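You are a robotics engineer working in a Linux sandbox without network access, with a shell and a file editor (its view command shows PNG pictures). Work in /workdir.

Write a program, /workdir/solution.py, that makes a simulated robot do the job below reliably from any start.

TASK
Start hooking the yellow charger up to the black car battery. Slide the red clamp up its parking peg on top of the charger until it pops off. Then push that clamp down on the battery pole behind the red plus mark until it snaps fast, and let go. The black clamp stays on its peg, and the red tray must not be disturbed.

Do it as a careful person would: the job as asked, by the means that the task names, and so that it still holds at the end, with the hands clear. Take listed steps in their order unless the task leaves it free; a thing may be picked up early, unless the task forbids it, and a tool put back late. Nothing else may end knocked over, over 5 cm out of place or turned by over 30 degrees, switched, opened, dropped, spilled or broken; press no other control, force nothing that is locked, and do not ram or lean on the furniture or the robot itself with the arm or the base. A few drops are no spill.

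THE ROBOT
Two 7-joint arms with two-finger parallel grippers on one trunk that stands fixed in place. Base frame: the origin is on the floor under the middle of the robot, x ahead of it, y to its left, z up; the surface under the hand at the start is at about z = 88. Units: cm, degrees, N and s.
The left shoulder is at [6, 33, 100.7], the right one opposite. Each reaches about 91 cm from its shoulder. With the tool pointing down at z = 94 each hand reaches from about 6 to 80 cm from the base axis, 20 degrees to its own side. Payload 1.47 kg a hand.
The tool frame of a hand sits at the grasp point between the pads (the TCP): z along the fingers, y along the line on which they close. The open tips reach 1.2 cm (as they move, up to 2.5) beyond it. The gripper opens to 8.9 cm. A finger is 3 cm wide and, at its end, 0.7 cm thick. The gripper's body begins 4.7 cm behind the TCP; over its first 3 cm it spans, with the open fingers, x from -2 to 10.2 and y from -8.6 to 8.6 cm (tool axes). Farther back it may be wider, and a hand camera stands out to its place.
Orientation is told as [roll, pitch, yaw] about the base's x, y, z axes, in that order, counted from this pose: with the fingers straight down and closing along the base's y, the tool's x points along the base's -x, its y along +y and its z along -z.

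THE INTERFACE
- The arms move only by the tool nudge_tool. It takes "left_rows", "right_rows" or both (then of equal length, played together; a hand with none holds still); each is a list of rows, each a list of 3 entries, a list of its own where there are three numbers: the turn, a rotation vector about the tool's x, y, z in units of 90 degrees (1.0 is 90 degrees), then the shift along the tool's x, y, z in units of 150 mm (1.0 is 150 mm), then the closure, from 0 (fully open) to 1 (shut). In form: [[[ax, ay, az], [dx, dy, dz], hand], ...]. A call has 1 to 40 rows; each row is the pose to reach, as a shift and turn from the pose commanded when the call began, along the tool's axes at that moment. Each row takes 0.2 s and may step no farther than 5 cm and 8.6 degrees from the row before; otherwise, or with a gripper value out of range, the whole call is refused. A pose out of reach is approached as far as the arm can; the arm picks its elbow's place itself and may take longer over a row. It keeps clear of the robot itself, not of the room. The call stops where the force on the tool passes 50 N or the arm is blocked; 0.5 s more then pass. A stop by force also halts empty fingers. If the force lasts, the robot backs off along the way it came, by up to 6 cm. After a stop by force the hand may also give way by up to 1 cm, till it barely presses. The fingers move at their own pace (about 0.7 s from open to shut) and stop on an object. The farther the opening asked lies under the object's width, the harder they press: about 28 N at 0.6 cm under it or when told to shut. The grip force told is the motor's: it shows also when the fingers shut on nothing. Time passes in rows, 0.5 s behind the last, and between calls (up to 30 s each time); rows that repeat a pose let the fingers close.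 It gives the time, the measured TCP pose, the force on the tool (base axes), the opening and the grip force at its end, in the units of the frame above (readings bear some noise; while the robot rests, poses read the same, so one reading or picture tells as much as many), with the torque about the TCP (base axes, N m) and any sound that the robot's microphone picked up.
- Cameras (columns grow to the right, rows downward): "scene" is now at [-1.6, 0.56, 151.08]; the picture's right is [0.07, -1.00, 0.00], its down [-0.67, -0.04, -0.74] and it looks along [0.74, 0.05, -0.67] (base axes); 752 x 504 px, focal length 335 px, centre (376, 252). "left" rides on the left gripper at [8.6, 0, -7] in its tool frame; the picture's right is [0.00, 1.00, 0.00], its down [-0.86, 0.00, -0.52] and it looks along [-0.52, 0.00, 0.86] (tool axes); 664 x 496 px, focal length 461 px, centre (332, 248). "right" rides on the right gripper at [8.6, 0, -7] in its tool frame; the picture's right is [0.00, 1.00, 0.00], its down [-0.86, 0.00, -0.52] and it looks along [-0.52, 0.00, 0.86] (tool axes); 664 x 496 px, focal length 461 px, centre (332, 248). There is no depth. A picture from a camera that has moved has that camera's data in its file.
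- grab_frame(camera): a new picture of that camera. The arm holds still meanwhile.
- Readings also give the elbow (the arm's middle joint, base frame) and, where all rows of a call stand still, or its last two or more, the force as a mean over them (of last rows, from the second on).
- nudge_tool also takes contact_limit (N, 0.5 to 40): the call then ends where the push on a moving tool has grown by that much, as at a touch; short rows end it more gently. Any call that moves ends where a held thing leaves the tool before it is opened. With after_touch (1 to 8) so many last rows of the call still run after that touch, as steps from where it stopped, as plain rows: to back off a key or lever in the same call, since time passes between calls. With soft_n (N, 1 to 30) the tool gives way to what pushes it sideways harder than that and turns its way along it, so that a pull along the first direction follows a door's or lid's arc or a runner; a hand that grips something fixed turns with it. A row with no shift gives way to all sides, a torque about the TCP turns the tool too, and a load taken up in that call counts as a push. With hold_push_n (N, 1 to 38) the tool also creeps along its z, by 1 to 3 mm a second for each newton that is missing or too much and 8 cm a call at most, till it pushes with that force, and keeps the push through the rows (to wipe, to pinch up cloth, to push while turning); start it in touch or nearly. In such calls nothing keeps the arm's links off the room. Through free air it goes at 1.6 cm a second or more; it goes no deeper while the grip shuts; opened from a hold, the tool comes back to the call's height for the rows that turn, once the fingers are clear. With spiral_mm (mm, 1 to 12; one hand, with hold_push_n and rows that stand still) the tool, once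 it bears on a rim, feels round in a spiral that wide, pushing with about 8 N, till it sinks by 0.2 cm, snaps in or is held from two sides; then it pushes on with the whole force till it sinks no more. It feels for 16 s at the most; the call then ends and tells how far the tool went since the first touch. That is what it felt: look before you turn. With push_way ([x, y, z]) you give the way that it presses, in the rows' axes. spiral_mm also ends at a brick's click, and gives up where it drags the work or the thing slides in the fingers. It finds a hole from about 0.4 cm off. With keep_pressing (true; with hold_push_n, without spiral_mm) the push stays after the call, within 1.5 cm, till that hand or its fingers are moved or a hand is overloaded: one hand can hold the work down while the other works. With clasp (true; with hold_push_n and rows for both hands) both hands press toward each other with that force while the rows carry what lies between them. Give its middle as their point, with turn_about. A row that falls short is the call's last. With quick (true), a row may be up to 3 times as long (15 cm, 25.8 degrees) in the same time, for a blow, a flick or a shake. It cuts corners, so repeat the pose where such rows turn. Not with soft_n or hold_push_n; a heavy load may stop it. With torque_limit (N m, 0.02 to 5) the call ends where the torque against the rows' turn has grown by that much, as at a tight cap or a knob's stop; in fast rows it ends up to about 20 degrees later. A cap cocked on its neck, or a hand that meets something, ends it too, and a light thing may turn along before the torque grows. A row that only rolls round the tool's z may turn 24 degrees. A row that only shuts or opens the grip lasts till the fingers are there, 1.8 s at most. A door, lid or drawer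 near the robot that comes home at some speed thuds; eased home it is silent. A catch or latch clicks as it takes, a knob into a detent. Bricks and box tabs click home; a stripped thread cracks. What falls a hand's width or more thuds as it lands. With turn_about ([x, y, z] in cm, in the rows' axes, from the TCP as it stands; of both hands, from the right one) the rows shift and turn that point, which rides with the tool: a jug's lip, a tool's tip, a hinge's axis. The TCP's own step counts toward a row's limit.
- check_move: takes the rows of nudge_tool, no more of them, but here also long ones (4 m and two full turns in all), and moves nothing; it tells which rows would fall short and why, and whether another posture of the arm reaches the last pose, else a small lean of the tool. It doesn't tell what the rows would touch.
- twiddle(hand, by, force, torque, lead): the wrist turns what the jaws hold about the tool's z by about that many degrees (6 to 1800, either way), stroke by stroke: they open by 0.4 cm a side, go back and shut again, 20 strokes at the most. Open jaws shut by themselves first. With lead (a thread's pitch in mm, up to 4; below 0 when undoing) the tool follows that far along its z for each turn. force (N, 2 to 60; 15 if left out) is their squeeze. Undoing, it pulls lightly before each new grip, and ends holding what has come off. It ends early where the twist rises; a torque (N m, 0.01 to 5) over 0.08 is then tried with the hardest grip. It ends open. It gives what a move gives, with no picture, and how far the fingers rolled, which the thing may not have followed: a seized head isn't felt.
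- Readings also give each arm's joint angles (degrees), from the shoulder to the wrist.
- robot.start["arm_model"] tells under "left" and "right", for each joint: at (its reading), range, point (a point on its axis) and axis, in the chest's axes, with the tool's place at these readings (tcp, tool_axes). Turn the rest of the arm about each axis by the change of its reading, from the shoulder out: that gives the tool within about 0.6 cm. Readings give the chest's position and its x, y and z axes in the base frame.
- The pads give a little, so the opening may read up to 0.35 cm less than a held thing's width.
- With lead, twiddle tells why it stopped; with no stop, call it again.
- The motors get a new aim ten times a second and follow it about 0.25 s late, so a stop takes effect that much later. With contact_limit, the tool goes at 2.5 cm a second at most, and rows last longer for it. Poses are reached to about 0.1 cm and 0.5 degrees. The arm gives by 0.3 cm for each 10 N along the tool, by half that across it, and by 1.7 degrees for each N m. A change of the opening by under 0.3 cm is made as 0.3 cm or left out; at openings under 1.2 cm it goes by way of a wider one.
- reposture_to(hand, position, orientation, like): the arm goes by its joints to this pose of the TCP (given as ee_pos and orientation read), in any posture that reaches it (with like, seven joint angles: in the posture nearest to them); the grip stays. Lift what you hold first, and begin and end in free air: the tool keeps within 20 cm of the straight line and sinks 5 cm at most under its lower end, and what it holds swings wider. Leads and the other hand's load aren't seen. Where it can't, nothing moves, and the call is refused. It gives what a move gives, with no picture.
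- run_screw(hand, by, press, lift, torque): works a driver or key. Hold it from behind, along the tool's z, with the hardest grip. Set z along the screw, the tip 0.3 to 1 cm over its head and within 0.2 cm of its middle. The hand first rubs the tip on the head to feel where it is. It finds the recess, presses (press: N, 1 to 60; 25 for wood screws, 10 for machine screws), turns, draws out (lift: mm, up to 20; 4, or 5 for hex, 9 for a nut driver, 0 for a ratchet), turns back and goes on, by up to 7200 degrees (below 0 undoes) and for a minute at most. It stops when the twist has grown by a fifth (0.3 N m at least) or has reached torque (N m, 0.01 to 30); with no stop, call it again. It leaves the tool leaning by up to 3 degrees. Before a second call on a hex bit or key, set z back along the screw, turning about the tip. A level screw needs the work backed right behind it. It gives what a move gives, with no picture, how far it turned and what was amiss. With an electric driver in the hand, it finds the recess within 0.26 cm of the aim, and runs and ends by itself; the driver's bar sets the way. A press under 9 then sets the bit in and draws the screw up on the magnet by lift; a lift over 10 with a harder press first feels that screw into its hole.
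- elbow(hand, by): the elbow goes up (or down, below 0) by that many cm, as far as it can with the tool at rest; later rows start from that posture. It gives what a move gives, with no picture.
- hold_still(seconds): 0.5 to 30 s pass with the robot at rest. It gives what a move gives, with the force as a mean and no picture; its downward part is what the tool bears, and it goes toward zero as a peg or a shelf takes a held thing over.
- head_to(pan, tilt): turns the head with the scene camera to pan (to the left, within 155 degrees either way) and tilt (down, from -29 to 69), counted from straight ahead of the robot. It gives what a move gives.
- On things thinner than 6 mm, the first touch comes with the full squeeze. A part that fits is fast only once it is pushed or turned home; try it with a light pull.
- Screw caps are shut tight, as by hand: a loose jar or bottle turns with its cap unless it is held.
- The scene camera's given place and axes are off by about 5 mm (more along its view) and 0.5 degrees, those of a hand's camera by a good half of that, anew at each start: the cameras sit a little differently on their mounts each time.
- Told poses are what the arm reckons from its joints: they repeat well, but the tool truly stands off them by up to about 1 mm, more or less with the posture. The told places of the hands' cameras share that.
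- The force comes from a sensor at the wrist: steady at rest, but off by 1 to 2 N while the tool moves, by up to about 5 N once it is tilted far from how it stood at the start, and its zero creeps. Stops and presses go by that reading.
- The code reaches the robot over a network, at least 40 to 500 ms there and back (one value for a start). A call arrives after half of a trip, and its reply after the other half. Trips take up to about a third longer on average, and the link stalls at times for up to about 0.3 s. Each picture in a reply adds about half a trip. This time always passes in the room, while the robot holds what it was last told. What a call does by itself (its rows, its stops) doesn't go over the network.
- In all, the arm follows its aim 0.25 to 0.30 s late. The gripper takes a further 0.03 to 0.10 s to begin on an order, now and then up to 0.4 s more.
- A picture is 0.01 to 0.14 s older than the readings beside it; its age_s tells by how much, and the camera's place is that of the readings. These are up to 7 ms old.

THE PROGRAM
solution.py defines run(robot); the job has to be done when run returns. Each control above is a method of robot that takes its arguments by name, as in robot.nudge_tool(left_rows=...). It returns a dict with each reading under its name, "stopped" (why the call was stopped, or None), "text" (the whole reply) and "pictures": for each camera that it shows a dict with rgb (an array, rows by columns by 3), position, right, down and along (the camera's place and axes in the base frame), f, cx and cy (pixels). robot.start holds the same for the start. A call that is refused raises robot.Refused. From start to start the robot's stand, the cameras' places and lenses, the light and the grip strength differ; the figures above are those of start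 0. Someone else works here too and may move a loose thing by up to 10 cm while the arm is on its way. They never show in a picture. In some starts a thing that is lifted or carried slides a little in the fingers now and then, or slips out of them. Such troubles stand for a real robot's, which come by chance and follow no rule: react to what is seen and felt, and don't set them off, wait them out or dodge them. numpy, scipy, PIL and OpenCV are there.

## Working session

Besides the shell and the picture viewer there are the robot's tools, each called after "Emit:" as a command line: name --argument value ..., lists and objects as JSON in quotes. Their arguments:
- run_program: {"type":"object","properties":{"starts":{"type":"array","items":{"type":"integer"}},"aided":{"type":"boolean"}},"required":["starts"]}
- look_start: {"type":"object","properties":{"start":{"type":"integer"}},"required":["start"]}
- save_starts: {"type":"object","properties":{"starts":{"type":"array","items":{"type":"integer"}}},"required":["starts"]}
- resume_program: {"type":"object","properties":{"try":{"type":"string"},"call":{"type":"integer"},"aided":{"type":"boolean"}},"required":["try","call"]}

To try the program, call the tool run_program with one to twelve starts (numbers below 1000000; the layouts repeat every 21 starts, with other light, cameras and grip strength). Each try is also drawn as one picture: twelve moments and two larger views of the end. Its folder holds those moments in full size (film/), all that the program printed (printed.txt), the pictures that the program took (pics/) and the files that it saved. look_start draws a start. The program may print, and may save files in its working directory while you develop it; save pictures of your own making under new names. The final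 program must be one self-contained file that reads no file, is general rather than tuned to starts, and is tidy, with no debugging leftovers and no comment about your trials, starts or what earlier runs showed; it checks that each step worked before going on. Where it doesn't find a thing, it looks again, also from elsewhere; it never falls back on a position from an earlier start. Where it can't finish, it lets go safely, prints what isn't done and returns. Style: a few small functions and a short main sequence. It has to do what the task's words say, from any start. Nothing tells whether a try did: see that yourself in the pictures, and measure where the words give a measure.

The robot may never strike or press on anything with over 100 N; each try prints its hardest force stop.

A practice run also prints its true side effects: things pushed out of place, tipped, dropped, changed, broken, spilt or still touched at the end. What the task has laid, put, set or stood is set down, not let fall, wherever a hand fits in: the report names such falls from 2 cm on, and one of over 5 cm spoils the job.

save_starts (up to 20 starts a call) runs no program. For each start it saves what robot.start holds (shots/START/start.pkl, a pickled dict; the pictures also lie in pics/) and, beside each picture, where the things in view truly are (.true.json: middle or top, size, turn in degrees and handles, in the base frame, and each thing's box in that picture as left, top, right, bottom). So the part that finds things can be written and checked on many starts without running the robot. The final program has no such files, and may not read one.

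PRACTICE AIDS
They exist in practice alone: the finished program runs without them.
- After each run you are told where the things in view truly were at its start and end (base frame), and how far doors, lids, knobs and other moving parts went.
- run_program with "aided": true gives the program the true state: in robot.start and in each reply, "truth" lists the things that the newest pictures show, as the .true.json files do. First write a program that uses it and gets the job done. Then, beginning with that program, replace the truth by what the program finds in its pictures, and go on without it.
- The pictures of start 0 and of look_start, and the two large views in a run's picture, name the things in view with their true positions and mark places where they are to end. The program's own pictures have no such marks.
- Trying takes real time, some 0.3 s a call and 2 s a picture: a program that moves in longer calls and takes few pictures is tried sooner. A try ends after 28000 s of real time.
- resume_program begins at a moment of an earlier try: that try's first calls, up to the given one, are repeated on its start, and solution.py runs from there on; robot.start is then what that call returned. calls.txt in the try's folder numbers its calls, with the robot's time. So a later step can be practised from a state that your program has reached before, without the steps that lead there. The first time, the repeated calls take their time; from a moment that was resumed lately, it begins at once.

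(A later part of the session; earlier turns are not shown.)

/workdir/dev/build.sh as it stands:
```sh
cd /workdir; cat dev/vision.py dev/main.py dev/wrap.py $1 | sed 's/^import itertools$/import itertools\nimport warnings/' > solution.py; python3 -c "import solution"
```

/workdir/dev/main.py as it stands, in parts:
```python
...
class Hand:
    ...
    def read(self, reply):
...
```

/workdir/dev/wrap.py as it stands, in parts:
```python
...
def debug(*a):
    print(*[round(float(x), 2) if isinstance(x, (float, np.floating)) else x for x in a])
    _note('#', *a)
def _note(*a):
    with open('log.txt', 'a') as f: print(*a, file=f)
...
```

Emit:
run_program --starts '[7,12,23,24,25,26,27,28,29,30,31,32]'

```text
start 7: the program ran to its end; ended at 88 s after 45 calls; force stops 0; side effects: none; picture: runs/015_start7/film.png
truly, at the start (base frame, cm): battery plus pole middle [73.6, -16.0, 106.5], turned -90.0 degrees; minus clamp middle [84.6, 9.0, 113.3], turned -90.0 degrees; parts tray middle [47.6, 37.0, 89.5], turned -86.0 degrees
truly, at the end (base frame, cm): plus clamp peg middle [84.6, 17.0, 108.0], turned -90.0 degrees; battery plus pole middle [73.6, -16.0, 106.5], turned -90.0 degrees; minus clamp middle [84.6, 9.0, 113.3], turned -90.0 degrees; parts tray middle [47.6, 37.0, 89.5], turned -86.0 degrees; plus lead middle [72.8, -13.4, 109.4]; plus clamp middle [73.6, -16.0, 111.8], turned -115.0 degrees; minus lead middle [87.1, -3.1, 112.9]; load test key middle [72.7, 11.0, 94.2], slid to -0.0 (shut 0.0, open 0.4); charger mode switch middle [73.0, 29.0, 97.5], turned to 0.0 degrees (shut 0.0, open 120.0)
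truly, parts that move: charger mode switch turns from 0 (shut) to 120 (open) degrees: 0 at the start, 0 to 0 on the way, 0 at the end; load test key slides from 0 (shut) to 4 (open) mm: -0 at the start, -0 to -0 on the way, -0 at the end; ignition key slides from 0 (shut) to 4 (open) mm: -0 at the start, -0 to -0 on the way, -0 at the end
squint 0.29 0.3
collar [ 84.38  16.67 109.76] mark [ 69.33 -19.04 105.99] pole [ 73.72 -16.07 107.33] squint 0.3 displaced [-0.38  0.18  0.22]
lean 0.31 [-4.66 -0.   -0.09] -0.75
touch [-0.1  -0.02 -0.05]
stands 0.36 [0.08 0.   0.04]
The red clamp is fast on the plus pole.

start 12: the program ran to its end; ended at 88 s after 43 calls; force stops 0; side effects: none; picture: runs/015_start12/film.png
truly, at the start (base frame, cm): plus clamp peg middle [84.6, 17.0, 108.0], turned -90.0 degrees; battery plus pole middle [73.6, -16.0, 106.5], turned -90.0 degrees; minus clamp middle [84.6, 9.0, 113.3], turned -90.0 degrees; parts tray middle [47.6, 37.0, 89.5], turned -86.0 degrees
truly, at the end (base frame, cm): plus clamp peg middle [84.6, 17.0, 108.0], turned -90.0 degrees; battery plus pole middle [73.6, -16.0, 106.5], turned -90.0 degrees; minus clamp middle [84.6, 9.0, 113.3], turned -90.0 degrees; parts tray middle [47.6, 37.0, 89.5], turned -86.0 degrees; plus lead middle [72.8, -13.5, 109.5]; plus clamp middle [73.6, -16.0, 111.8], turned -114.0 degrees; minus lead middle [87.1, -3.1, 112.9]; charger mode switch middle [73.0, 29.0, 97.5], turned to 0.0 degrees (shut 0.0, open 120.0)
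truly, parts that move: charger mode switch turns from 0 (shut) to 120 (open) degrees: 0 at the start, 0 to 0 on the way, 0 at the end; load test key slides from 0 (shut) to 4 (open) mm: -0 at the start, -0 to -0 on the way, -0 at the end; ignition key slides from 0 (shut) to 4 (open) mm: -0 at the start, -0 to -0 on the way, -0 at the end
squint 0.07 0.08
collar [ 84.8   16.87 109.51] mark [ 69.56 -19.16 105.53] pole [ 73.16 -15.85 107.8 ] squint 0.08 displaced [ 0.51 -0.24 -0.54]
lean 0.3 [-4.14  0.   -0.26] 0.0
touch [ 0.46 -0.01 -0.02]
stands 0.4 [ 0.3  -0.   -0.04]
The red clamp is fast on the plus pole.

start 23: the program ran to its end; ended at 95 s after 46 calls; force stops 0; side effects: none; picture: runs/015_start23/film.png
truly, at the start (base frame, cm): plus clamp peg middle [79.6, 17.0, 108.0], turned -90.0 degrees; battery plus pole middle [68.6, -16.0, 106.5], turned -90.0 degrees; minus clamp middle [79.6, 9.0, 113.3], turned -90.0 degrees; parts tray middle [42.6, 37.0, 89.5], turned -86.0 degrees
truly, at the end (base frame, cm): plus clamp peg middle [79.6, 17.0, 108.0], turned -90.0 degrees; battery plus pole middle [68.6, -16.0, 106.5], turned -90.0 degrees; minus clamp middle [79.6, 9.0, 113.3], turned -90.0 degrees; parts tray middle [42.6, 37.0, 89.5], turned -86.0 degrees; plus lead middle [67.7, -13.5, 109.5]; plus clamp middle [68.6, -16.0, 111.8], turned -115.0 degrees; minus lead middle [82.1, -3.1, 112.9]; charger mode switch middle [68.0, 29.0, 97.5], turned to 0.0 degrees (shut 0.0, open 120.0)
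truly, parts that move: charger mode switch turns from 0 (shut) to 120 (open) degrees: 0 at the start, 0 to 0 on the way, 0 at the end; load test key slides from 0 (shut) to 4 (open) mm: -0 at the start, -0 to -0 on the way, -0 at the end; ignition key slides from 0 (shut) to 4 (open) mm: -0 at the start, -0 to -0 on the way, -0 at the end
squint -0.18 -0.17
collar [ 79.69  17.32 109.23] mark [ 64.83 -18.81 105.25] pole [ 68.32 -15.91 107.37] squint -0.17 displaced [ 0.22 -0.1  -0.06]
lean 0.28 [-4.34  0.   -0.4 ] 0.0
touch [ 0.17 -0.03 -0.03]
stands 0.39 [ 0.3  -0.   -0.02]
The red clamp is fast on the plus pole.

start 24: the program ran to its end; ended at 92 s after 44 calls; force stops 0; side effects: none; picture: runs/015_start24/film.png
truly, at the start (base frame, cm): battery plus pole middle [68.6, -21.0, 106.5], turned -90.0 degrees; minus clamp middle [79.6, 4.0, 113.3], turned -90.0 degrees; parts tray middle [42.6, 32.0, 89.5], turned -86.0 degrees; chamber air valve middle [59.0, 60.4, 101.8], turned to -0.0 degrees (shut 0.0, open 90.0)
truly, at the end (base frame, cm): plus clamp peg middle [79.6, 12.0, 108.0], turned -90.0 degrees; battery plus pole middle [68.6, -21.0, 106.5], turned -90.0 degrees; minus clamp middle [79.6, 4.0, 113.3], turned -90.0 degrees; parts tray middle [42.6, 32.0, 89.5], turned -86.0 degrees; plus lead middle [67.8, -18.5, 109.5]; plus clamp middle [68.6, -21.0, 111.8], turned -115.0 degrees; minus lead middle [82.1, -8.1, 112.9]; load test key middle [67.7, 6.0, 94.2], slid to -0.0 (shut 0.0, open 0.4); charger mode switch middle [68.0, 24.0, 97.5], turned to 0.0 degrees (shut 0.0, open 120.0); spray can middle [80.9, -42.3, 157.7], turned -86.0 degrees; spray can middle [80.9, -50.6, 157.7], turned -93.0 degrees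; spray can middle [80.3, -33.4, 157.7], turned -90.0 degrees
truly, parts that move: chamber air valve turns from 0 (shut) to 90 (open) degrees: -0 at the start, -0 to -0 on the way, -0 at the end; charger mode switch turns from 0 (shut) to 120 (open) degrees: 0 at the start, 0 to 0 on the way, 0 at the end; load test key slides from 0 (shut) to 4 (open) mm: -0 at the start, -0 to -0 on the way, -0 at the end
squint -0.17 -0.13
collar [ 79.58  12.17 109.15] mark [ 64.65 -24.14 105.11] pole [ 68.21 -20.82 107.66] squint -0.13 displaced [ 0.38 -0.18 -0.8 ]
lean 0.27 [-4.28  0.   -0.33] -0.75
touch [ 0.25 -0.03 -0.02]
stands 0.41 [0.46 0.   0.04]
The red clamp is fast on the plus pole.

start 25: the program ran to its end; ended at 92 s after 44 calls; force stops 0; side effects: none; picture: runs/015_start25/film.png
truly, at the start (base frame, cm): plus clamp peg middle [84.6, 17.0, 108.0], turned -90.0 degrees; battery plus pole middle [73.6, -16.0, 106.5], turned -90.0 degrees; minus clamp middle [84.6, 9.0, 113.3], turned -90.0 degrees; parts tray middle [47.6, 37.0, 89.5], turned -86.0 degrees
truly, at the end (base frame, cm): plus clamp peg middle [84.6, 17.0, 108.0], turned -90.0 degrees; battery plus pole middle [73.6, -16.0, 106.5], turned -90.0 degrees; minus clamp middle [84.6, 9.0, 113.3], turned -90.0 degrees; parts tray middle [47.6, 37.0, 89.5], turned -86.0 degrees; plus lead middle [72.7, -13.4, 109.5]; plus clamp middle [73.6, -16.0, 111.8], turned -115.0 degrees; minus lead middle [87.1, -3.1, 112.9]; load test key middle [72.7, 11.0, 94.2], slid to -0.0 (shut 0.0, open 0.4); charger mode switch middle [73.0, 29.0, 97.5], turned to 0.0 degrees (shut 0.0, open 120.0); spray can middle [85.9, -37.3, 157.7], turned -86.0 degrees; spray can middle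 [85.3, -28.4, 157.7], turned -90.0 degrees
truly, parts that move: charger mode switch turns from 0 (shut) to 120 (open) degrees: 0 at the start, 0 to 0 on the way, 0 at the end; load test key slides from 0 (shut) to 4 (open) mm: -0 at the start, -0 to -0 on the way, -0 at the end
squint -0.33 -0.32
collar [ 85.32  17.37 109.1 ] mark [ 70.1  -18.84 105.38] pole [ 73.32 -15.82 107.61] squint -0.32 displaced [ 0.31 -0.14 -0.32]
lean 0.35 [-4.6  -0.   -0.34] 0.0
touch [ 0.07  0.01 -0.01]
stands 0.36 [ 0.1  -0.   -0.04]
The red clamp is fast on the plus pole.

start 26: the program ran to its end; ended at 79 s after 42 calls; force stops 0; side effects: none; picture: runs/015_start26/film.png
truly, at the start (base frame, cm): plus clamp peg middle [79.6, 17.0, 108.0], turned -90.0 degrees; battery plus pole middle [68.6, -16.0, 106.5], turned -90.0 degrees; minus clamp middle [79.6, 9.0, 113.3], turned -90.0 degrees; parts tray middle [42.6, 37.0, 89.5], turned -86.0 degrees
truly, at the end (base frame, cm): plus clamp peg middle [79.6, 17.0, 108.0], turned -90.0 degrees; battery plus pole middle [68.6, -16.0, 106.5], turned -90.0 degrees; minus clamp middle [79.6, 9.0, 113.3], turned -90.0 degrees; parts tray middle [42.6, 37.0, 89.5], turned -86.0 degrees; plus lead middle [67.7, -13.5, 109.5]; plus clamp middle [68.6, -16.0, 111.8], turned -115.0 degrees; minus lead middle [82.1, -3.1, 112.9]; charger mode switch middle [68.0, 29.0, 97.5], turned to 0.0 degrees (shut 0.0, open 120.0); spray can middle [80.9, -37.3, 157.7], turned -86.0 degrees; spray can middle [80.9, -45.6, 157.7], turned -93.0 degrees; spray can middle [80.3, -28.4, 157.7], turned -90.0 degrees
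truly, parts that move: charger mode switch turns from 0 (shut) to 120 (open) degrees: 0 at the start, 0 to 0 on the way, 0 at the end; load test key slides from 0 (shut) to 4 (open) mm: -0 at the start, -0 to -0 on the way, -0 at the end
squint -0.41 -0.45
collar [ 80.12  17.57 109.15] mark [ 64.99 -18.68 105.55] pole [ 68.38 -15.87 107.75] squint -0.45 displaced [-0.07  0.03 -0.38]
lean 0.32 [-4.2   0.   -0.38] 0.0
touch [ 0.29 -0.03 -0.03]
stands 0.38 [0.36 0.   0.02]
The red clamp is fast on the plus pole.

start 27: the program ran to its end; ended at 91 s after 46 calls; force stops 0; side effects: none; picture: runs/015_start27/film.png
truly, at the start (base frame, cm): battery plus pole middle [68.6, -21.0, 106.5], turned -90.0 degrees; minus clamp middle [79.6, 4.0, 113.3], turned -90.0 degrees; parts tray middle [42.6, 32.0, 89.5], turned -86.0 degrees; chamber air valve middle [59.0, 60.4, 101.8], turned to -0.0 degrees (shut 0.0, open 90.0)
truly, at the end (base frame, cm): plus clamp peg middle [79.6, 12.0, 108.0], turned -90.0 degrees; battery plus pole middle [68.6, -21.0, 106.5], turned -90.0 degrees; minus clamp middle [79.6, 4.0, 113.3], turned -90.0 degrees; parts tray middle [42.6, 32.0, 89.5], turned -86.0 degrees; plus lead middle [67.7, -18.5, 109.5]; plus clamp middle [68.6, -21.0, 111.8], turned -115.0 degrees; minus lead middle [82.1, -8.1, 112.9]; charger mode switch middle [68.0, 24.0, 97.5], turned to 0.0 degrees (shut 0.0, open 120.0); spray can middle [80.9, -42.3, 157.7], turned -86.0 degrees; spray can middle [80.9, -50.6, 157.7], turned -93.0 degrees; spray can middle [80.3, -33.4, 157.7], turned -90.0 degrees
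truly, parts that move: chamber air valve turns from 0 (shut) to 90 (open) degrees: -0 at the start, -0 to -0 on the way, -0 at the end; charger mode switch turns from 0 (shut) to 120 (open) degrees: 0 at the start, 0 to 0 on the way, 0 at the end; load test key slides from 0 (shut) to 4 (open) mm: -0 at the start, -0 to -0 on the way, -0 at the end
squint -0.1 -0.14
collar [ 79.91  12.21 109.47] mark [ 64.8  -23.81 105.86] pole [ 68.63 -21.01 107.55] squint -0.14 displaced [-0.2   0.09 -0.1 ]
lean 0.31 [-4.42  0.   -0.3 ] 0.0
touch [ 0.14 -0.05 -0.03]
stands 0.4 [0.28 0.   0.  ]
The red clamp is fast on the plus pole.

start 28: the program ran to its end; ended at 92 s after 44 calls; force stops 0; side effects: none; picture: runs/015_start28/film.png
truly, at the start (base frame, cm): plus clamp peg middle [84.6, 17.0, 108.0], turned -90.0 degrees; battery plus pole middle [73.6, -16.0, 106.5], turned -90.0 degrees; minus clamp middle [84.6, 9.0, 113.3], turned -90.0 degrees; parts tray middle [47.6, 37.0, 89.5], turned -86.0 degrees
truly, at the end (base frame, cm): plus clamp peg middle [84.6, 17.0, 108.0], turned -90.0 degrees; battery plus pole middle [73.6, -16.0, 106.5], turned -90.0 degrees; minus clamp middle [84.6, 9.0, 113.3], turned -90.0 degrees; parts tray middle [47.6, 37.0, 89.5], turned -86.0 degrees; plus lead middle [72.7, -13.5, 109.5]; plus clamp middle [73.6, -16.0, 111.8], turned -115.0 degrees; minus lead middle [87.1, -3.1, 112.9]; charger mode switch middle [73.0, 29.0, 97.5], turned to 0.0 degrees (shut 0.0, open 120.0); spray can middle [85.9, -37.3, 157.7], turned -86.0 degrees; spray can middle [85.9, -45.5, 157.7], turned -93.0 degrees; spray can middle [85.4, -28.4, 157.7], turned -90.0 degrees
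truly, parts that move: charger mode switch turns from 0 (shut) to 120 (open) degrees: 0 at the start, 0 to 0 on the way, 0 at the end; load test key slides from 0 (shut) to 4 (open) mm: -0 at the start, -0 to -0 on the way, -0 at the end; ignition key slides from 0 (shut) to 4 (open) mm: -0 at the start, -0 to -0 on the way, -0 at the end
squint -0.47 -0.44
collar [ 84.98  17.45 109.34] mark [ 70.   -18.87 105.3 ] pole [ 73.33 -15.94 107.84] squint -0.44 displaced [ 0.2  -0.09 -0.84]
lean 0.33 [-4.06 -0.   -0.27] -0.75
touch [ 0.48  0.02 -0.06]
stands 0.38 [ 0.54 -0.   -0.02]
The red clamp is fast on the plus pole.

start 29: the program ran to its end; ended at 91 s after 45 calls; force stops 0; side effects: none; picture: runs/015_start29/film.png
truly, at the start (base frame, cm): plus clamp peg middle [79.6, 17.0, 108.0], turned -90.0 degrees; battery plus pole middle [68.6, -16.0, 106.5], turned -90.0 degrees; minus clamp middle [79.6, 9.0, 113.3], turned -90.0 degrees; parts tray middle [42.6, 37.0, 89.5], turned -86.0 degrees
truly, at the end (base frame, cm): plus clamp peg middle [79.6, 17.0, 108.0], turned -90.0 degrees; battery plus pole middle [68.6, -16.0, 106.5], turned -90.0 degrees; minus clamp middle [79.6, 9.0, 113.3], turned -90.0 degrees; parts tray middle [42.6, 37.0, 89.5], turned -86.0 degrees; plus lead middle [67.7, -13.5, 109.6]; plus clamp middle [68.6, -16.0, 111.8], turned -115.0 degrees; minus lead middle [82.1, -3.1, 112.9]; load test key middle [67.7, 11.0, 94.2], slid to -0.0 (shut 0.0, open 0.4); charger mode switch middle [68.0, 29.0, 97.5], turned to 0.0 degrees (shut 0.0, open 120.0)
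truly, parts that move: charger mode switch turns from 0 (shut) to 120 (open) degrees: 0 at the start, 0 to 0 on the way, 0 at the end; load test key slides from 0 (shut) to 4 (open) mm: -0 at the start, -0 to -0 on the way, -0 at the end; ignition key slides from 0 (shut) to 4 (open) mm: -0 at the start, -0 to -0 on the way, -0 at the end
squint 0.19 0.19
collar [ 80.02  16.92 109.17] mark [ 64.91 -19.28 105.17] pole [ 68.59 -15.91 107.43] squint 0.19 displaced [ 0.31 -0.14  0.06]
lean 0.28 [-4.54  0.   -0.04] 2.25
lean 0.28 [-4.49  0.   -0.24] 0.0
touch [ 0.18 -0.04 -0.03]
stands 0.41 [ 0.1  -0.    0.06]
The red clamp is fast on the plus pole.

start 30: the program ran to its end; ended at 93 s after 46 calls; force stops 0; side effects: none; picture: runs/015_start30/film.png
truly, at the start (base frame, cm): plus clamp peg middle [79.6, 12.0, 108.0], turned -90.0 degrees; battery plus pole middle [68.6, -21.0, 106.5], turned -90.0 degrees; minus clamp middle [79.6, 4.0, 113.3], turned -90.0 degrees; parts tray middle [42.6, 32.0, 89.5], turned -86.0 degrees; chamber air valve middle [59.0, 60.4, 101.8], turned to -0.0 degrees (shut 0.0, open 90.0)
truly, at the end (base frame, cm): plus clamp peg middle [79.6, 12.0, 108.0], turned -90.0 degrees; battery plus pole middle [68.6, -21.0, 106.5], turned -90.0 degrees; minus clamp middle [79.6, 4.0, 113.3], turned -90.0 degrees; parts tray middle [42.6, 32.0, 89.5], turned -86.0 degrees; plus lead middle [67.7, -18.5, 109.5]; plus clamp middle [68.6, -21.0, 111.8], turned -115.0 degrees; minus lead middle [82.1, -8.1, 112.9]; charger mode switch middle [68.0, 24.0, 97.5], turned to 0.0 degrees (shut 0.0, open 120.0); spray can middle [80.9, -42.3, 157.7], turned -86.0 degrees; spray can middle [80.9, -50.6, 157.7],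 turned -93.0 degrees; spray can middle [80.3, -33.4, 157.7], turned -90.0 degrees
truly, parts that move: chamber air valve turns from 0 (shut) to 90 (open) degrees: -0 at the start, -0 to -0 on the way, -0 at the end; charger mode switch turns from 0 (shut) to 120 (open) degrees: 0 at the start, 0 to 0 on the way, 0 at the end; load test key slides from 0 (shut) to 4 (open) mm: -0 at the start, -0 to -0 on the way, -0 at the end
squint -0.12 -0.12
collar [ 79.92  12.27 109.42] mark [ 64.97 -24.02 105.31] pole [ 68.63 -20.92 107.64] squint -0.12 displaced [ 0.11 -0.05 -0.34]
lean 0.3 [-4.1 -0.  -0.2] 0.0
touch [0.6  0.08 0.01]
stands 0.4 [0.36 0.   0.  ]
The red clamp is fast on the plus pole.

start 31: the program ran to its end; ended at 88 s after 43 calls; force stops 0; side effects: none; picture: runs/015_start31/film.png
truly, at the start (base frame, cm): plus clamp peg middle [84.6, 17.0, 108.0], turned -90.0 degrees; battery plus pole middle [73.6, -16.0, 106.5], turned -90.0 degrees; minus clamp middle [84.6, 9.0, 113.3], turned -90.0 degrees; parts tray middle [47.6, 37.0, 89.5], turned -86.0 degrees
truly, at the end (base frame, cm): plus clamp peg middle [84.6, 17.0, 108.0], turned -90.0 degrees; battery plus pole middle [73.6, -16.0, 106.5], turned -90.0 degrees; minus clamp middle [84.6, 9.0, 113.3], turned -90.0 degrees; parts tray middle [47.6, 37.0, 89.5], turned -86.0 degrees; plus lead middle [72.8, -13.6, 109.4]; plus clamp middle [73.6, -16.0, 111.8], turned -114.0 degrees; minus lead middle [87.1, -3.1, 112.9]; charger mode switch middle [73.0, 29.0, 97.5], turned to 0.0 degrees (shut 0.0, open 120.0)
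truly, parts that move: charger mode switch turns from 0 (shut) to 120 (open) degrees: 0 at the start, 0 to 0 on the way, 0 at the end; load test key slides from 0 (shut) to 4 (open) mm: -0 at the start, -0 to -0 on the way, -0 at the end; ignition key slides from 0 (shut) to 4 (open) mm: -0 at the start, -0 to -0 on the way, -0 at the end
squint -0.19 -0.15
collar [ 85.02  17.1  109.6 ] mark [ 70.14 -19.18 105.25] pole [ 73.68 -16.02 107.27] squint -0.15 displaced [ 0.24 -0.11  0.1 ]
lean 0.28 [-4.44  0.   -0.21] 0.75
touch [ 0.46  0.01 -0.02]
stands 0.4 [0.46 0.   0.  ]
The red clamp is fast on the plus pole.

start 32: the program ran to its end; ended at 99 s after 46 calls; force stops 0; side effects: none; picture: runs/015_start32/film.png
truly, at the start (base frame, cm): plus clamp peg middle [79.6, 17.0, 108.0], turned -90.0 degrees; battery plus pole middle [68.6, -16.0, 106.5], turned -90.0 degrees; minus clamp middle [79.6, 9.0, 113.3], turned -90.0 degrees; parts tray middle [42.6, 37.0, 89.5], turned -86.0 degrees
truly, at the end (base frame, cm): plus clamp peg middle [79.6, 17.0, 108.0], turned -90.0 degrees; battery plus pole middle [68.6, -16.0, 106.5], turned -90.0 degrees; minus clamp middle [79.6, 9.0, 113.3], turned -90.0 degrees; parts tray middle [42.6, 37.0, 89.5], turned -86.0 degrees; plus lead middle [67.8, -13.4, 109.5]; plus clamp middle [68.6, -16.0, 111.8], turned -115.0 degrees; minus lead middle [82.1, -3.1, 112.9]; load test key middle [67.7, 11.0, 94.2], slid to -0.0 (shut 0.0, open 0.4); charger mode switch middle [68.0, 29.0, 97.5], turned to 0.0 degrees (shut 0.0, open 120.0); spray can middle [80.9, -37.3, 157.7], turned -86.0 degrees; spray can middle [80.9, -45.6, 157.7], turned -93.0 degrees; spray can middle [80.3, -28.4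, 157.7], turned -90.0 degrees
truly, parts that move: charger mode switch turns from 0 (shut) to 120 (open) degrees: 0 at the start, 0 to 0 on the way, 0 at the end; load test key slides from 0 (shut) to 4 (open) mm: -0 at the start, -0 to -0 on the way, -0 at the end
squint -0.2 -0.12
collar [ 79.63  16.91 109.4 ] mark [ 64.97 -19.07 105.25] pole [ 68.75 -16.14 107.18] squint -0.12 displaced [-0.11  0.05  0.28]
lean 0.29 [-4.34 -0.   -0.2 ] 0.0
touch [ 0.32 -0.06 -0.05]
stands 0.41 [ 0.36 -0.   -0.02]
The red clamp is fast on the plus pole.
```

```bash
cd /workdir; grep -h -B1 "pop" runs/015_*/log.txt | grep pop | cut -c1-60; python3 - <<'EOF'
s=open('dev/wrap.py').read()
s=s.replace("""    print(*[round(float(x), 2) if isinstance(x, (float, np.floating)) else x for x in a])
    _note('#', *a)""","""    _note('#', *[round(float(x), 2) if isinstance(x, (float, np.floating)) else x for x in a])""")
open('dev/wrap.py','w').write(s)
EOF
sh dev/build.sh; for r in runs/015_*; do echo $r $(grep -B1 snap $r/log.txt | sed 's/.*F \(\[[^]]*\]\).*/\1/' | tr '\n' ' '); done
```

```text
23 pull_off_peg l 45.0 [84.43, 16.95, 118.79] F [0.2, 0.6, -
24 pull_off_peg l 44.6 [79.68, 16.96, 113.2] F [0.5, 0.2, 2.
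23 pull_off_peg l 46.2 [79.52, 11.96, 118.54] F [0.3, -0.2, 
23 pull_off_peg l 45.9 [84.56, 17.03, 118.64] F [0.1, -0.2, 
23 pull_off_peg l 39.6 [79.73, 17.11, 118.59] F [0.6, 0.3, -
23 pull_off_peg l 44.5 [79.96, 12.05, 118.49] F [0.3, 0.3, -
23 pull_off_peg l 46.9 [84.6, 16.92, 118.75] F [0.6, -0.9, 0
23 pull_off_peg l 44.3 [79.83, 16.91, 118.29] F [-1.0, 1.9, 
23 pull_off_peg l 45.8 [79.77, 11.96, 118.57] F [-0.3, -0.1,
23 pull_off_peg l 46.2 [84.88, 16.98, 118.24] F [0.4, 0.5, -
23 pull_off_peg l 47.1 [79.99, 16.93, 118.17] F [0.5, -0.2, 
23 pull_off_peg l 43.7 [84.81, 16.95, 118.21] F [0.5, 1.3, -
runs/015_start12 [1.6, -1.1, 16.5] [10.5, -9.2, 23.7]
runs/015_start23 [-0.1, -0.4, 15.3] [-0.2, -1.2, 18.4]
runs/015_start24 [1.2, -1.5, 22.0] [4.7, -3.7, 25.2]
runs/015_start25 [-0.2, -0.3, 20.8] [6.2, -6.8, 26.5]
runs/015_start26 [0.0, 0.3, 14.4] [0.9, -1.4, 18.8]
runs/015_start27 [1.2, -0.3, 26.6] [6.4, -3.7, 30.0]
runs/015_start28 [0.9, -2.6, 18.4] [4.5, -5.0, 22.7]
runs/015_start29 [0.1, 1.9, 15.1] [1.1, 0.3, 18.5]
runs/015_start30 [1.2, -3.0, 20.0] [3.0, -4.7, 24.9]
runs/015_start31 [0.7, -1.3, 14.1] [1.3, -3.2, 17.7]
runs/015_start32 [-0.6, 0.3, 26.8] [1.5, -2.3, 30.7]
runs/015_start7 [3.0, -1.9, 19.0] [11.3, -8.1, 24.8]
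```

Emit:
run_program --starts '[33,34,35,36,37,38,39,40,41,42,43,44]'

```text
start 33: the program ran to its end; ended at 91 s after 47 calls; force stops 0; side effects: none; picture: runs/016_start33/film.png
truly, at the start (base frame, cm): battery plus pole middle [73.6, -16.0, 106.5], turned -90.0 degrees; minus clamp middle [84.6, 9.0, 113.3], turned -90.0 degrees; parts tray middle [47.6, 37.0, 89.5], turned -86.0 degrees
truly, at the end (base frame, cm): plus clamp peg middle [84.6, 17.0, 108.0], turned -90.0 degrees; battery plus pole middle [73.6, -16.0, 106.5], turned -90.0 degrees; minus clamp middle [84.6, 9.0, 113.3], turned -90.0 degrees; parts tray middle [47.6, 37.0, 89.5], turned -86.0 degrees; plus lead middle [72.8, -13.5, 109.6]; plus clamp middle [73.6, -16.0, 111.8], turned -115.0 degrees; minus lead middle [87.1, -3.1, 112.9]; load test key middle [72.7, 11.0, 94.2], slid to -0.0 (shut 0.0, open 0.4); charger mode switch middle [73.0, 29.0, 97.5], turned to 0.0 degrees (shut 0.0, open 120.0); spray can middle [85.9, -45.6, 157.7], turned -93.0 degrees; spray can middle [85.9, -37.3, 157.7], turned -86.0 degrees; spray can middle [85.3, -28.4, 157.7], turned -90.0 degrees
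truly, parts that move: charger mode switch turns from 0 (shut) to 120 (open) degrees: 0 at the start, 0 to 0 on the way, 0 at the end; load test key slides from 0 (shut) to 4 (open) mm: -0 at the start, -0 to -0 on the way, -0 at the end
The red clamp is fast on the plus pole.

start 34: the program ran to its end; ended at 90 s after 45 calls; force stops 0; side effects: none; picture: runs/016_start34/film.png
truly, at the start (base frame, cm): battery plus pole middle [68.6, -16.0, 106.5], turned -90.0 degrees; minus clamp middle [79.6, 9.0, 113.3], turned -90.0 degrees; parts tray middle [42.6, 37.0, 89.5], turned -86.0 degrees
truly, at the end (base frame, cm): plus clamp peg middle [79.6, 17.0, 108.0], turned -90.0 degrees; battery plus pole middle [68.6, -16.0, 106.5], turned -90.0 degrees; minus clamp middle [79.6, 9.0, 113.3], turned -90.0 degrees; parts tray middle [42.6, 37.0, 89.5], turned -86.0 degrees; plus lead middle [67.8, -13.4, 109.5]; plus clamp middle [68.6, -16.0, 111.8], turned -115.0 degrees; minus lead middle [82.1, -3.1, 112.9]; load test key middle [67.7, 11.0, 94.2], slid to -0.0 (shut 0.0, open 0.4); charger mode switch middle [68.0, 29.0, 97.5], turned to 0.0 degrees (shut 0.0, open 120.0); spray can middle [80.9, -37.3, 157.7], turned -86.0 degrees; spray can middle [80.4, -28.4, 157.7], turned -90.0 degrees
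truly, parts that move: charger mode switch turns from 0 (shut) to 120 (open) degrees: 0 at the start, 0 to 0 on the way, 0 at the end; load test key slides from 0 (shut) to 4 (open) mm: -0 at the start, -0 to -0 on the way, -0 at the end
The red clamp is fast on the plus pole.

start 35: the program ran to its end; ended at 83 s after 43 calls; force stops 0; side effects: none; picture: runs/016_start35/film.png
truly, at the start (base frame, cm): plus clamp peg middle [84.6, 17.0, 108.0], turned -90.0 degrees; battery plus pole middle [73.6, -16.0, 106.5], turned -90.0 degrees; minus clamp middle [84.6, 9.0, 113.3], turned -90.0 degrees; parts tray middle [47.6, 37.0, 89.5], turned -86.0 degrees
truly, at the end (base frame, cm): plus clamp peg middle [84.6, 17.0, 108.0], turned -90.0 degrees; battery plus pole middle [73.6, -16.0, 106.5], turned -90.0 degrees; minus clamp middle [84.6, 9.0, 113.3], turned -90.0 degrees; parts tray middle [47.6, 37.0, 89.5], turned -86.0 degrees; plus lead middle [72.8, -13.5, 109.5]; plus clamp middle [73.6, -16.0, 111.8], turned -114.0 degrees; minus lead middle [87.1, -3.1, 112.9]; load test key middle [72.7, 11.0, 94.2], slid to -0.0 (shut 0.0, open 0.4); charger mode switch middle [73.0, 29.0, 97.5], turned to 0.0 degrees (shut 0.0, open 120.0)
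truly, parts that move: charger mode switch turns from 0 (shut) to 120 (open) degrees: 0 at the start, 0 to 0 on the way, 0 at the end; load test key slides from 0 (shut) to 4 (open) mm: -0 at the start, -0 to -0 on the way, -0 at the end; ignition key slides from 0 (shut) to 4 (open) mm: -0 at the start, -0 to -0 on the way, -0 at the end
The red clamp is fast on the plus pole.

start 36: the program ran to its end; ended at 100 s after 46 calls; force stops 0; side effects: none; picture: runs/016_start36/film.png
truly, at the start (base frame, cm): battery plus pole middle [68.6, -16.0, 106.5], turned -90.0 degrees; minus clamp middle [79.6, 9.0, 113.3], turned -90.0 degrees; parts tray middle [42.6, 37.0, 89.5], turned -86.0 degrees
truly, at the end (base frame, cm): plus clamp peg middle [79.6, 17.0, 108.0], turned -90.0 degrees; battery plus pole middle [68.6, -16.0, 106.5], turned -90.0 degrees; minus clamp middle [79.6, 9.0, 113.3], turned -90.0 degrees; parts tray middle [42.6, 37.0, 89.5], turned -86.0 degrees; plus lead middle [67.8, -13.5, 109.5]; plus clamp middle [68.6, -16.0, 111.8], turned -115.0 degrees; minus lead middle [82.1, -3.1, 112.9]; charger mode switch middle [68.0, 29.0, 97.5], turned to 0.0 degrees (shut 0.0, open 120.0); spray can middle [80.3, -28.4, 157.7], turned -90.0 degrees
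truly, parts that move: charger mode switch turns from 0 (shut) to 120 (open) degrees: 0 at the start, 0 to 0 on the way, 0 at the end; load test key slides from 0 (shut) to 4 (open) mm: -0 at the start, -0 to -0 on the way, -0 at the end; ignition key slides from 0 (shut) to 4 (open) mm: -0 at the start, -0 to -0 on the way, -0 at the end
The red clamp is fast on the plus pole.

start 37: the program ran to its end; ended at 91 s after 45 calls; force stops 0; side effects: none; picture: runs/016_start37/film.png
truly, at the start (base frame, cm): plus clamp peg middle [84.6, 17.0, 108.0], turned -90.0 degrees; battery plus pole middle [73.6, -16.0, 106.5], turned -90.0 degrees; minus clamp middle [84.6, 9.0, 113.3], turned -90.0 degrees; parts tray middle [47.6, 37.0, 89.5], turned -86.0 degrees
truly, at the end (base frame, cm): plus clamp peg middle [84.6, 17.0, 108.0], turned -90.0 degrees; battery plus pole middle [73.6, -16.0, 106.5], turned -90.0 degrees; minus clamp middle [84.6, 9.0, 113.3], turned -90.0 degrees; parts tray middle [47.6, 37.0, 89.5], turned -86.0 degrees; plus lead middle [72.7, -13.3, 109.4]; plus clamp middle [73.6, -16.0, 111.8], turned -115.0 degrees; minus lead middle [87.1, -3.1, 112.9]; charger mode switch middle [73.0, 29.0, 97.5], turned to 0.0 degrees (shut 0.0, open 120.0); spray can middle [85.9, -37.3, 157.7], turned -86.0 degrees; spray can middle [85.9, -45.6, 157.7], turned -93.0 degrees; spray can middle [85.3, -28.4, 157.7], turned -90.0 degrees
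truly, parts that move: charger mode switch turns from 0 (shut) to 120 (open) degrees: 0 at the start, 0 to 0 on the way, 0 at the end; load test key slides from 0 (shut) to 4 (open) mm: -0 at the start, -0 to -0 on the way, -0 at the end; ignition key slides from 0 (shut) to 4 (open) mm: -0 at the start, -0 to -0 on the way, -0 at the end
The red clamp is fast on the plus pole.

start 38: the program ran to its end; ended at 82 s after 44 calls; force stops 0; side effects: none; picture: runs/016_start38/film.png
truly, at the start (base frame, cm): plus clamp peg middle [79.6, 17.0, 108.0], turned -90.0 degrees; battery plus pole middle [68.6, -16.0, 106.5], turned -90.0 degrees; minus clamp middle [79.6, 9.0, 113.3], turned -90.0 degrees; parts tray middle [42.6, 37.0, 89.5], turned -86.0 degrees
truly, at the end (base frame, cm): plus clamp peg middle [79.6, 17.0, 108.0], turned -90.0 degrees; battery plus pole middle [68.6, -16.0, 106.5], turned -90.0 degrees; minus clamp middle [79.6, 9.0, 113.3], turned -90.0 degrees; parts tray middle [42.6, 37.0, 89.5], turned -86.0 degrees; plus lead middle [67.8, -13.5, 109.5]; plus clamp middle [68.6, -16.0, 111.8], turned -114.0 degrees; minus lead middle [82.1, -3.1, 112.9]; load test key middle [67.7, 11.0, 94.2], slid to -0.0 (shut 0.0, open 0.4); charger mode switch middle [68.0, 29.0, 97.5], turned to 0.0 degrees (shut 0.0, open 120.0); spray can middle [80.3, -28.4, 157.7], turned -90.0 degrees
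truly, parts that move: charger mode switch turns from 0 (shut) to 120 (open) degrees: 0 at the start, 0 to 0 on the way, 0 at the end; load test key slides from 0 (shut) to 4 (open) mm: -0 at the start, -0 to -0 on the way, -0 at the end
The red clamp is fast on the plus pole.

start 39: the program ran to its end; ended at 102 s after 46 calls; force stops 0; side effects: none; picture: runs/016_start39/film.png
truly, at the start (base frame, cm): plus clamp peg middle [84.6, 17.0, 108.0], turned -90.0 degrees; battery plus pole middle [73.6, -16.0, 106.5], turned -90.0 degrees; minus clamp middle [84.6, 9.0, 113.3], turned -90.0 degrees; parts tray middle [47.6, 37.0, 89.5], turned -86.0 degrees
truly, at the end (base frame, cm): plus clamp peg middle [84.6, 17.0, 108.0], turned -90.0 degrees; battery plus pole middle [73.6, -16.0, 106.5], turned -90.0 degrees; minus clamp middle [84.6, 9.0, 113.3], turned -90.0 degrees; parts tray middle [47.6, 37.0, 89.5], turned -86.0 degrees; plus lead middle [72.7, -13.5, 109.7]; plus clamp middle [73.6, -16.0, 111.8], turned -115.0 degrees; minus lead middle [87.1, -3.1, 112.9]; load test key middle [72.7, 11.0, 94.2], slid to -0.0 (shut 0.0, open 0.4); charger mode switch middle [73.0, 29.0, 97.5], turned to 0.0 degrees (shut 0.0, open 120.0); spray can middle [85.9, -45.6, 157.7], turned -93.0 degrees; spray can middle [85.9, -37.3, 157.7], turned -86.0 degrees; spray can middle [85.3, -28.4, 157.7], turned -90.0 degrees; spark plug box middle [82.4, 22.5, 151.5], turned -91.0 degrees
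truly, parts that move: charger mode switch turns from 0 (shut) to 120 (open) degrees: 0 at the start, 0 to 0 on the way, 0 at the end; load test key slides from 0 (shut) to 4 (open) mm: -0 at the start, -0 to -0 on the way, -0 at the end; ignition key slides from 0 (shut) to 4 (open) mm: -0 at the start, -0 to -0 on the way, -0 at the end
The red clamp is fast on the plus pole.

start 40: the program ran to its end; ended at 88 s after 44 calls; force stops 0; side effects: none; picture: runs/016_start40/film.png
truly, at the start (base frame, cm): plus clamp peg middle [79.6, 17.0, 108.0], turned -90.0 degrees; battery plus pole middle [68.6, -16.0, 106.5], turned -90.0 degrees; minus clamp middle [79.6, 9.0, 113.3], turned -90.0 degrees; parts tray middle [42.6, 37.0, 89.5], turned -86.0 degrees
truly, at the end (base frame, cm): plus clamp peg middle [79.6, 17.0, 108.0], turned -90.0 degrees; battery plus pole middle [68.6, -16.0, 106.5], turned -90.0 degrees; minus clamp middle [79.6, 9.0, 113.3], turned -90.0 degrees; parts tray middle [42.6, 37.0, 89.5], turned -86.0 degrees; plus lead middle [67.7, -13.5, 109.5]; plus clamp middle [68.6, -16.0, 111.8], turned -115.0 degrees; minus lead middle [82.1, -3.1, 112.9]; charger mode switch middle [68.0, 29.0, 97.5], turned to 0.0 degrees (shut 0.0, open 120.0); spray can middle [80.3, -28.4, 157.7], turned -90.0 degrees
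truly, parts that move: charger mode switch turns from 0 (shut) to 120 (open) degrees: 0 at the start, 0 to 0 on the way, 0 at the end; load test key slides from 0 (shut) to 4 (open) mm: -0 at the start, -0 to -0 on the way, -0 at the end
The red clamp is fast on the plus pole.

start 41: the program ran to its end; ended at 82 s after 43 calls; force stops 0; side effects: none; picture: runs/016_start41/film.png
truly, at the start (base frame, cm): plus clamp peg middle [79.6, 17.0, 108.0], turned -90.0 degrees; battery plus pole middle [68.6, -16.0, 106.5], turned -90.0 degrees; minus clamp middle [79.6, 9.0, 113.3], turned -90.0 degrees; parts tray middle [42.6, 37.0, 89.5], turned -86.0 degrees
truly, at the end (base frame, cm): plus clamp peg middle [79.6, 17.0, 108.0], turned -90.0 degrees; battery plus pole middle [68.6, -16.0, 106.5], turned -90.0 degrees; minus clamp middle [79.6, 9.0, 113.3], turned -90.0 degrees; parts tray middle [42.6, 37.0, 89.5], turned -86.0 degrees; plus lead middle [67.7, -13.4, 109.5]; plus clamp middle [68.6, -16.0, 111.8], turned -115.0 degrees; minus lead middle [82.1, -3.1, 112.9]; load test key middle [67.7, 11.0, 94.2], slid to -0.0 (shut 0.0, open 0.4); charger mode switch middle [68.0, 29.0, 97.5], turned to 0.0 degrees (shut 0.0, open 120.0)
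truly, parts that move: charger mode switch turns from 0 (shut) to 120 (open) degrees: 0 at the start, 0 to 0 on the way, 0 at the end; load test key slides from 0 (shut) to 4 (open) mm: -0 at the start, -0 to -0 on the way, -0 at the end; ignition key slides from 0 (shut) to 4 (open) mm: -0 at the start, -0 to -0 on the way, -0 at the end
The red clamp is fast on the plus pole.

start 42: the program ran to its end; ended at 88 s after 45 calls; force stops 0; side effects: none; picture: runs/016_start42/film.png
truly, at the start (base frame, cm): plus clamp peg middle [79.6, 12.0, 108.0], turned -90.0 degrees; battery plus pole middle [68.6, -21.0, 106.5], turned -90.0 degrees; minus clamp middle [79.6, 4.0, 113.3], turned -90.0 degrees; parts tray middle [42.6, 32.0, 89.5], turned -86.0 degrees; chamber air valve middle [59.0, 60.4, 101.8], turned to -0.0 degrees (shut 0.0, open 90.0)
truly, at the end (base frame, cm): plus clamp peg middle [79.6, 12.0, 108.0], turned -90.0 degrees; battery plus pole middle [68.6, -21.0, 106.5], turned -90.0 degrees; minus clamp middle [79.6, 4.0, 113.3], turned -90.0 degrees; parts tray middle [42.6, 32.0, 89.5], turned -86.0 degrees; plus lead middle [67.7, -18.5, 109.6]; plus clamp middle [68.6, -21.0, 111.8], turned -115.0 degrees; minus lead middle [82.1, -8.1, 112.9]; load test key middle [67.7, 6.0, 94.2], slid to -0.0 (shut 0.0, open 0.4); charger mode switch middle [68.0, 24.0, 97.5], turned to 0.0 degrees (shut 0.0, open 120.0)
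truly, parts that move: chamber air valve turns from 0 (shut) to 90 (open) degrees: -0 at the start, -0 to -0 on the way, -0 at the end; charger mode switch turns from 0 (shut) to 120 (open) degrees: 0 at the start, 0 to 0 on the way, 0 at the end; load test key slides from 0 (shut) to 4 (open) mm: -0 at the start, -0 to -0 on the way, -0 at the end; ignition key slides from 0 (shut) to 4 (open) mm: -0 at the start, -0 to -0 on the way, -0 at the end
The red clamp is fast on the plus pole.

start 43: the program ran to its end; ended at 106 s after 45 calls; force stops 0; side effects: none; picture: runs/016_start43/film.png
truly, at the start (base frame, cm): plus clamp peg middle [84.6, 17.0, 108.0], turned -90.0 degrees; battery plus pole middle [73.6, -16.0, 106.5], turned -90.0 degrees; minus clamp middle [84.6, 9.0, 113.3], turned -90.0 degrees; parts tray middle [47.6, 37.0, 89.5], turned -86.0 degrees
truly, at the end (base frame, cm): plus clamp peg middle [84.6, 17.0, 108.0], turned -90.0 degrees; battery plus pole middle [73.6, -16.0, 106.5], turned -90.0 degrees; minus clamp middle [84.6, 9.0, 113.3], turned -90.0 degrees; parts tray middle [47.6, 37.0, 89.5], turned -86.0 degrees; plus lead middle [71.9, -13.0, 109.3]; plus clamp middle [73.6, -16.0, 111.8], turned -115.0 degrees; minus lead middle [87.1, -3.1, 112.9]; charger mode switch middle [73.0, 29.0, 97.5], turned to 0.0 degrees (shut 0.0, open 120.0)
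truly, parts that move: charger mode switch turns from 0 (shut) to 120 (open) degrees: 0 at the start, 0 to 0 on the way, 0 at the end; load test key slides from 0 (shut) to 4 (open) mm: -0 at the start, -0 to -0 on the way, -0 at the end; ignition key slides from 0 (shut) to 4 (open) mm: -0 at the start, -0 to -0 on the way, -0 at the end
The red clamp is fast on the plus pole.

start 44: the program ran to its end; ended at 100 s after 46 calls; force stops 0; side effects: none; picture: runs/016_start44/film.png
truly, at the start (base frame, cm): plus clamp peg middle [79.6, 17.0, 108.0], turned -90.0 degrees; battery plus pole middle [68.6, -16.0, 106.5], turned -90.0 degrees; minus clamp middle [79.6, 9.0, 113.3], turned -90.0 degrees; parts tray middle [42.6, 37.0, 89.5], turned -86.0 degrees
truly, at the end (base frame, cm): plus clamp peg middle [79.6, 17.0, 108.0], turned -90.0 degrees; battery plus pole middle [68.6, -16.0, 106.5], turned -90.0 degrees; minus clamp middle [79.6, 9.0, 113.3], turned -90.0 degrees; parts tray middle [42.6, 37.0, 89.5], turned -86.0 degrees; plus lead middle [67.8, -13.5, 109.5]; plus clamp middle [68.6, -16.0, 111.8], turned -114.0 degrees; minus lead middle [82.1, -3.1, 112.9]; load test key middle [67.7, 11.0, 94.2], slid to -0.0 (shut 0.0, open 0.4); charger mode switch middle [68.0, 29.0, 97.5], turned to 0.0 degrees (shut 0.0, open 120.0); spray can middle [80.9, -45.6, 157.7], turned -93.0 degrees; spray can middle [80.9, -37.3, 157.7], turned -86.0 degrees; spray can middle [80.3, -28.4, 157.7], turned -90.0 degrees
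truly, parts that move: charger mode switch turns from 0 (shut) to 120 (open) degrees: 0 at the start, 0 to 0 on the way, 0 at the end; load test key slides from 0 (shut) to 4 (open) mm: -0 at the start, -0 to -0 on the way, -0 at the end
The red clamp is fast on the plus pole.
```

```bash
cd /workdir; for r in runs/016_*; do echo $r "$(grep '^# lean' $r/log.txt | cut -c7- | tr '\n' ';')" $(grep -B1 snap $r/log.txt | sed 's/.*F \(\[[^]]*\]\).*/\1/' | tr '\n' ' ') $(grep -B1 pop $r/log.txt | head -1 | cut -c1-12); done; sed -n '/pull_off/,$p' runs/015_start23/log.txt | head -8 | cut -c1-170; sed -n '/pull_off/,$p' runs/016_start43/log.txt | cut -c1-140 | head -14
```

```text
runs/016_start33  0.32 [-4.76  0.   -0.19] -0.75; [1.4, -1.7, 21.3] [8.3, -8.1, 27.4] # squint 0.4
runs/016_start34  0.34 [-4.46 -0.   -0.18] 0.0; [0.3, 0.3, 25.7] [2.7, -1.5, 29.6] # squint 0.0
runs/016_start35  0.27 [-4.6   0.   -0.25] -0.75; [2.5, -3.9, 12.0] [8.6, -8.8, 16.7] # squint 0.1
runs/016_start36  0.26 [-4.46  0.   -0.14] 0.0; [1.7, -2.0, 24.6] [3.4, -3.7, 29.7] # squint 0.1
runs/016_start37  0.32 [-4.42  0.   -0.17] -0.75; [-0.8, -1.0, 26.0] [1.5, -4.4, 29.3] # squint -0.
runs/016_start38  0.26 [-4.28  0.   -0.39] -0.75; [-0.7, 0.5, 18.6] [0.3, -1.1, 23.3] # squint -0.
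runs/016_start39  0.29 [-5.25  0.    0.13] 6.5; 0.33 [-5.45  0.   -0.51] 0.0; [1.4, -1.7, 22.1] [4.0, -3.6, 26.2] # squint 0.2
runs/016_start40  0.32 [-4.06  0.   -0.19] -0.75; [-0.6, 0.0, 18.5] [1.0, -2.3, 23.9] # squint -0.
runs/016_start41  0.26 [-4.82 -0.   -0.18] 0.0; [0.6, -1.3, 11.9] [1.2, -0.7, 16.9] # squint 0.3
runs/016_start42  0.28 [-4.9   0.   -0.09] 0.75; [1.2, -0.7, 23.3] [4.0, -3.2, 27.7] # squint 0.0
runs/016_start43  0.29 [-4.48  0.   -0.21] -0.75; [0.8, -1.9, 23.8] [3.4, -5.6, 28.4] # squint -0.
runs/016_start44  0.3 [-4.2   0.   -0.32] 0.0; [2.0, -0.7, 25.7] [4.2, -3.7, 29.7] # squint 0.1
21 pull_off_peg l 34.5 [72.68, 17.04, 113.3] F [0.4, 0.2, 2.6] w 5.2 [0.1, 10.4, 0.1] T [0.01, 0.36, -0.17] q6 -36 
22 pull_off_peg l 38.3 [79.65, 16.85, 113.27] F [0.4, 0.6, 2.3] w 5.2 [0.1, 10.4, 0.1] T [0.01, 0.32, -0.2] q6 -29 
23 pull_off_peg l 39.5 [79.62, 16.95, 113.28] F [0.5, 0.5, 2.4] w 5.2 [0.1, 10.4, 0.0] T [0.01, 0.33, -0.2] q6 -29 
24 pull_off_peg l 44.6 [79.68, 16.96, 113.2] F [0.5, 0.2, 2.2] w 2.55 [0.1, 10.4, 0.0] T [0.02, 0.32, -0.15] q6 -29 ['heard: pop']
# squint -0.17888117953165655 -0.17375061327557972
25 pull_off_peg l 50.0 [79.7, 16.94, 118.21] F [0.6, 0.1, 1.0] w 2.55 [0.1, 10.2, 0.1] T [0.05, 0.29, -0.15] q6 -20 
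# collar [ 79.69  17.32 109.23] mark [ 64.83 -18.81 105.25] pole [ 68.32 -15.91 107.37] squint -0.17375061327557972 displaced [ 0.22 -0.1  -0.06]
26 carry_to_pol l 52.0 [70.65, 17.01, 121.26] F [0.7, -0.2, 0.7] w 2.55 [-5.3, 10.1, -0.1] T [0.11, 0.26, -0.11] q6 -25 
19 pull_off_peg l 36.0 [77.61, 17.0, 113.11] F [0.1, 0.0, 0.2] w 5.2 [0.0, 10.1, 0.1] T [-0.03, 0.02, 0.0] q6 -31 
20 pull_off_peg l 40.0 [84.56, 16.93, 113.26] F [0.0, 0.1, 0.0] w 5.2 [0.0, 10.1, 0.1] T [-0.04, -0.02, -0.02] q6 -20 
21 pull_off_peg l 41.4 [84.58, 16.95, 113.12] F [0.0, 0.2, -0.1] w 5.2 [-0.1, 10.1, 0.1] T [-0.04, -0.02, -0.03] q6 -20 
22 pull_off_peg l 46.7 [84.57, 16.87, 113.16] F [0.1, -0.2, 0.1] w 2.55 [-0.1, 10.1, 0.1] T [-0.03, 0.0, -0.02] q6 -20 
# squint -0.05 -0.12
23 pull_off_peg l 52.2 [84.57, 16.93, 118.08] F [0.1, 0.0, -0.9] w 2.55 [-0.1, 10.1, 0.1] T [0.0, 0.0, -0.02] q6 -6 ['heard: pop']
# collar [ 84.65  17.09 109.61] mark [ 69.63 -18.88 105.66] pole [ 73.32 -16.02 107.19] squint -0.12 displaced [ 0.18 -0.08  0.62]
24 carry_to_pol l 54.5 [75.55, 16.82, 121.08] F [0.0, -0.3, -0.8] w 2.55 [-4.5, 9.9, 0.0] T [0.03, 0.04, 0.02] q6 -21 
25 carry_to_pol l 59.1 [73.19, -15.93, 123.43] F [0.3, 0.3, -1.2] w 2.55 [-25.3, 10.0, -0.3] T [0.01, -0.01, -0.01] q6 9 
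26 carry_to_pol l 61.2 [73.31, -15.95, 115.35] F [0.1, 0.0, -0.5] w 2.55 [-24.9, 10.3, 0.2] T [-0.01, 0.0, 0.01] q6 -2 
# lean 0.29 [-4.48  0.   -0.21] -0.75
28 push_on_pole l 65.0 [73.49, -16.18, 113.75] F [0.2, 0.0, -0.1] w 2.55 [-24.9, 10.3, 0.1] T [0.0, 0.04, 0.0] q6 -4 
29 push_on_pole l 67.0 [73.49, -16.07, 112.66] F [-0.1, 0.0, -0.2] w 2.55 [-24.9, 10.3, 0.1] T [-0.02, 0.01, 0.01] q6 -7 
30 push_on_pole l 69.9 [73.5, -16.09, 111.8] F [0.2, 0.2, 1.2] w 2.55 [-25.0, 10.1, 0.1] T [-0.02, 0.02, -0.03] q6 -9 ['stopped in row 10 (l
```

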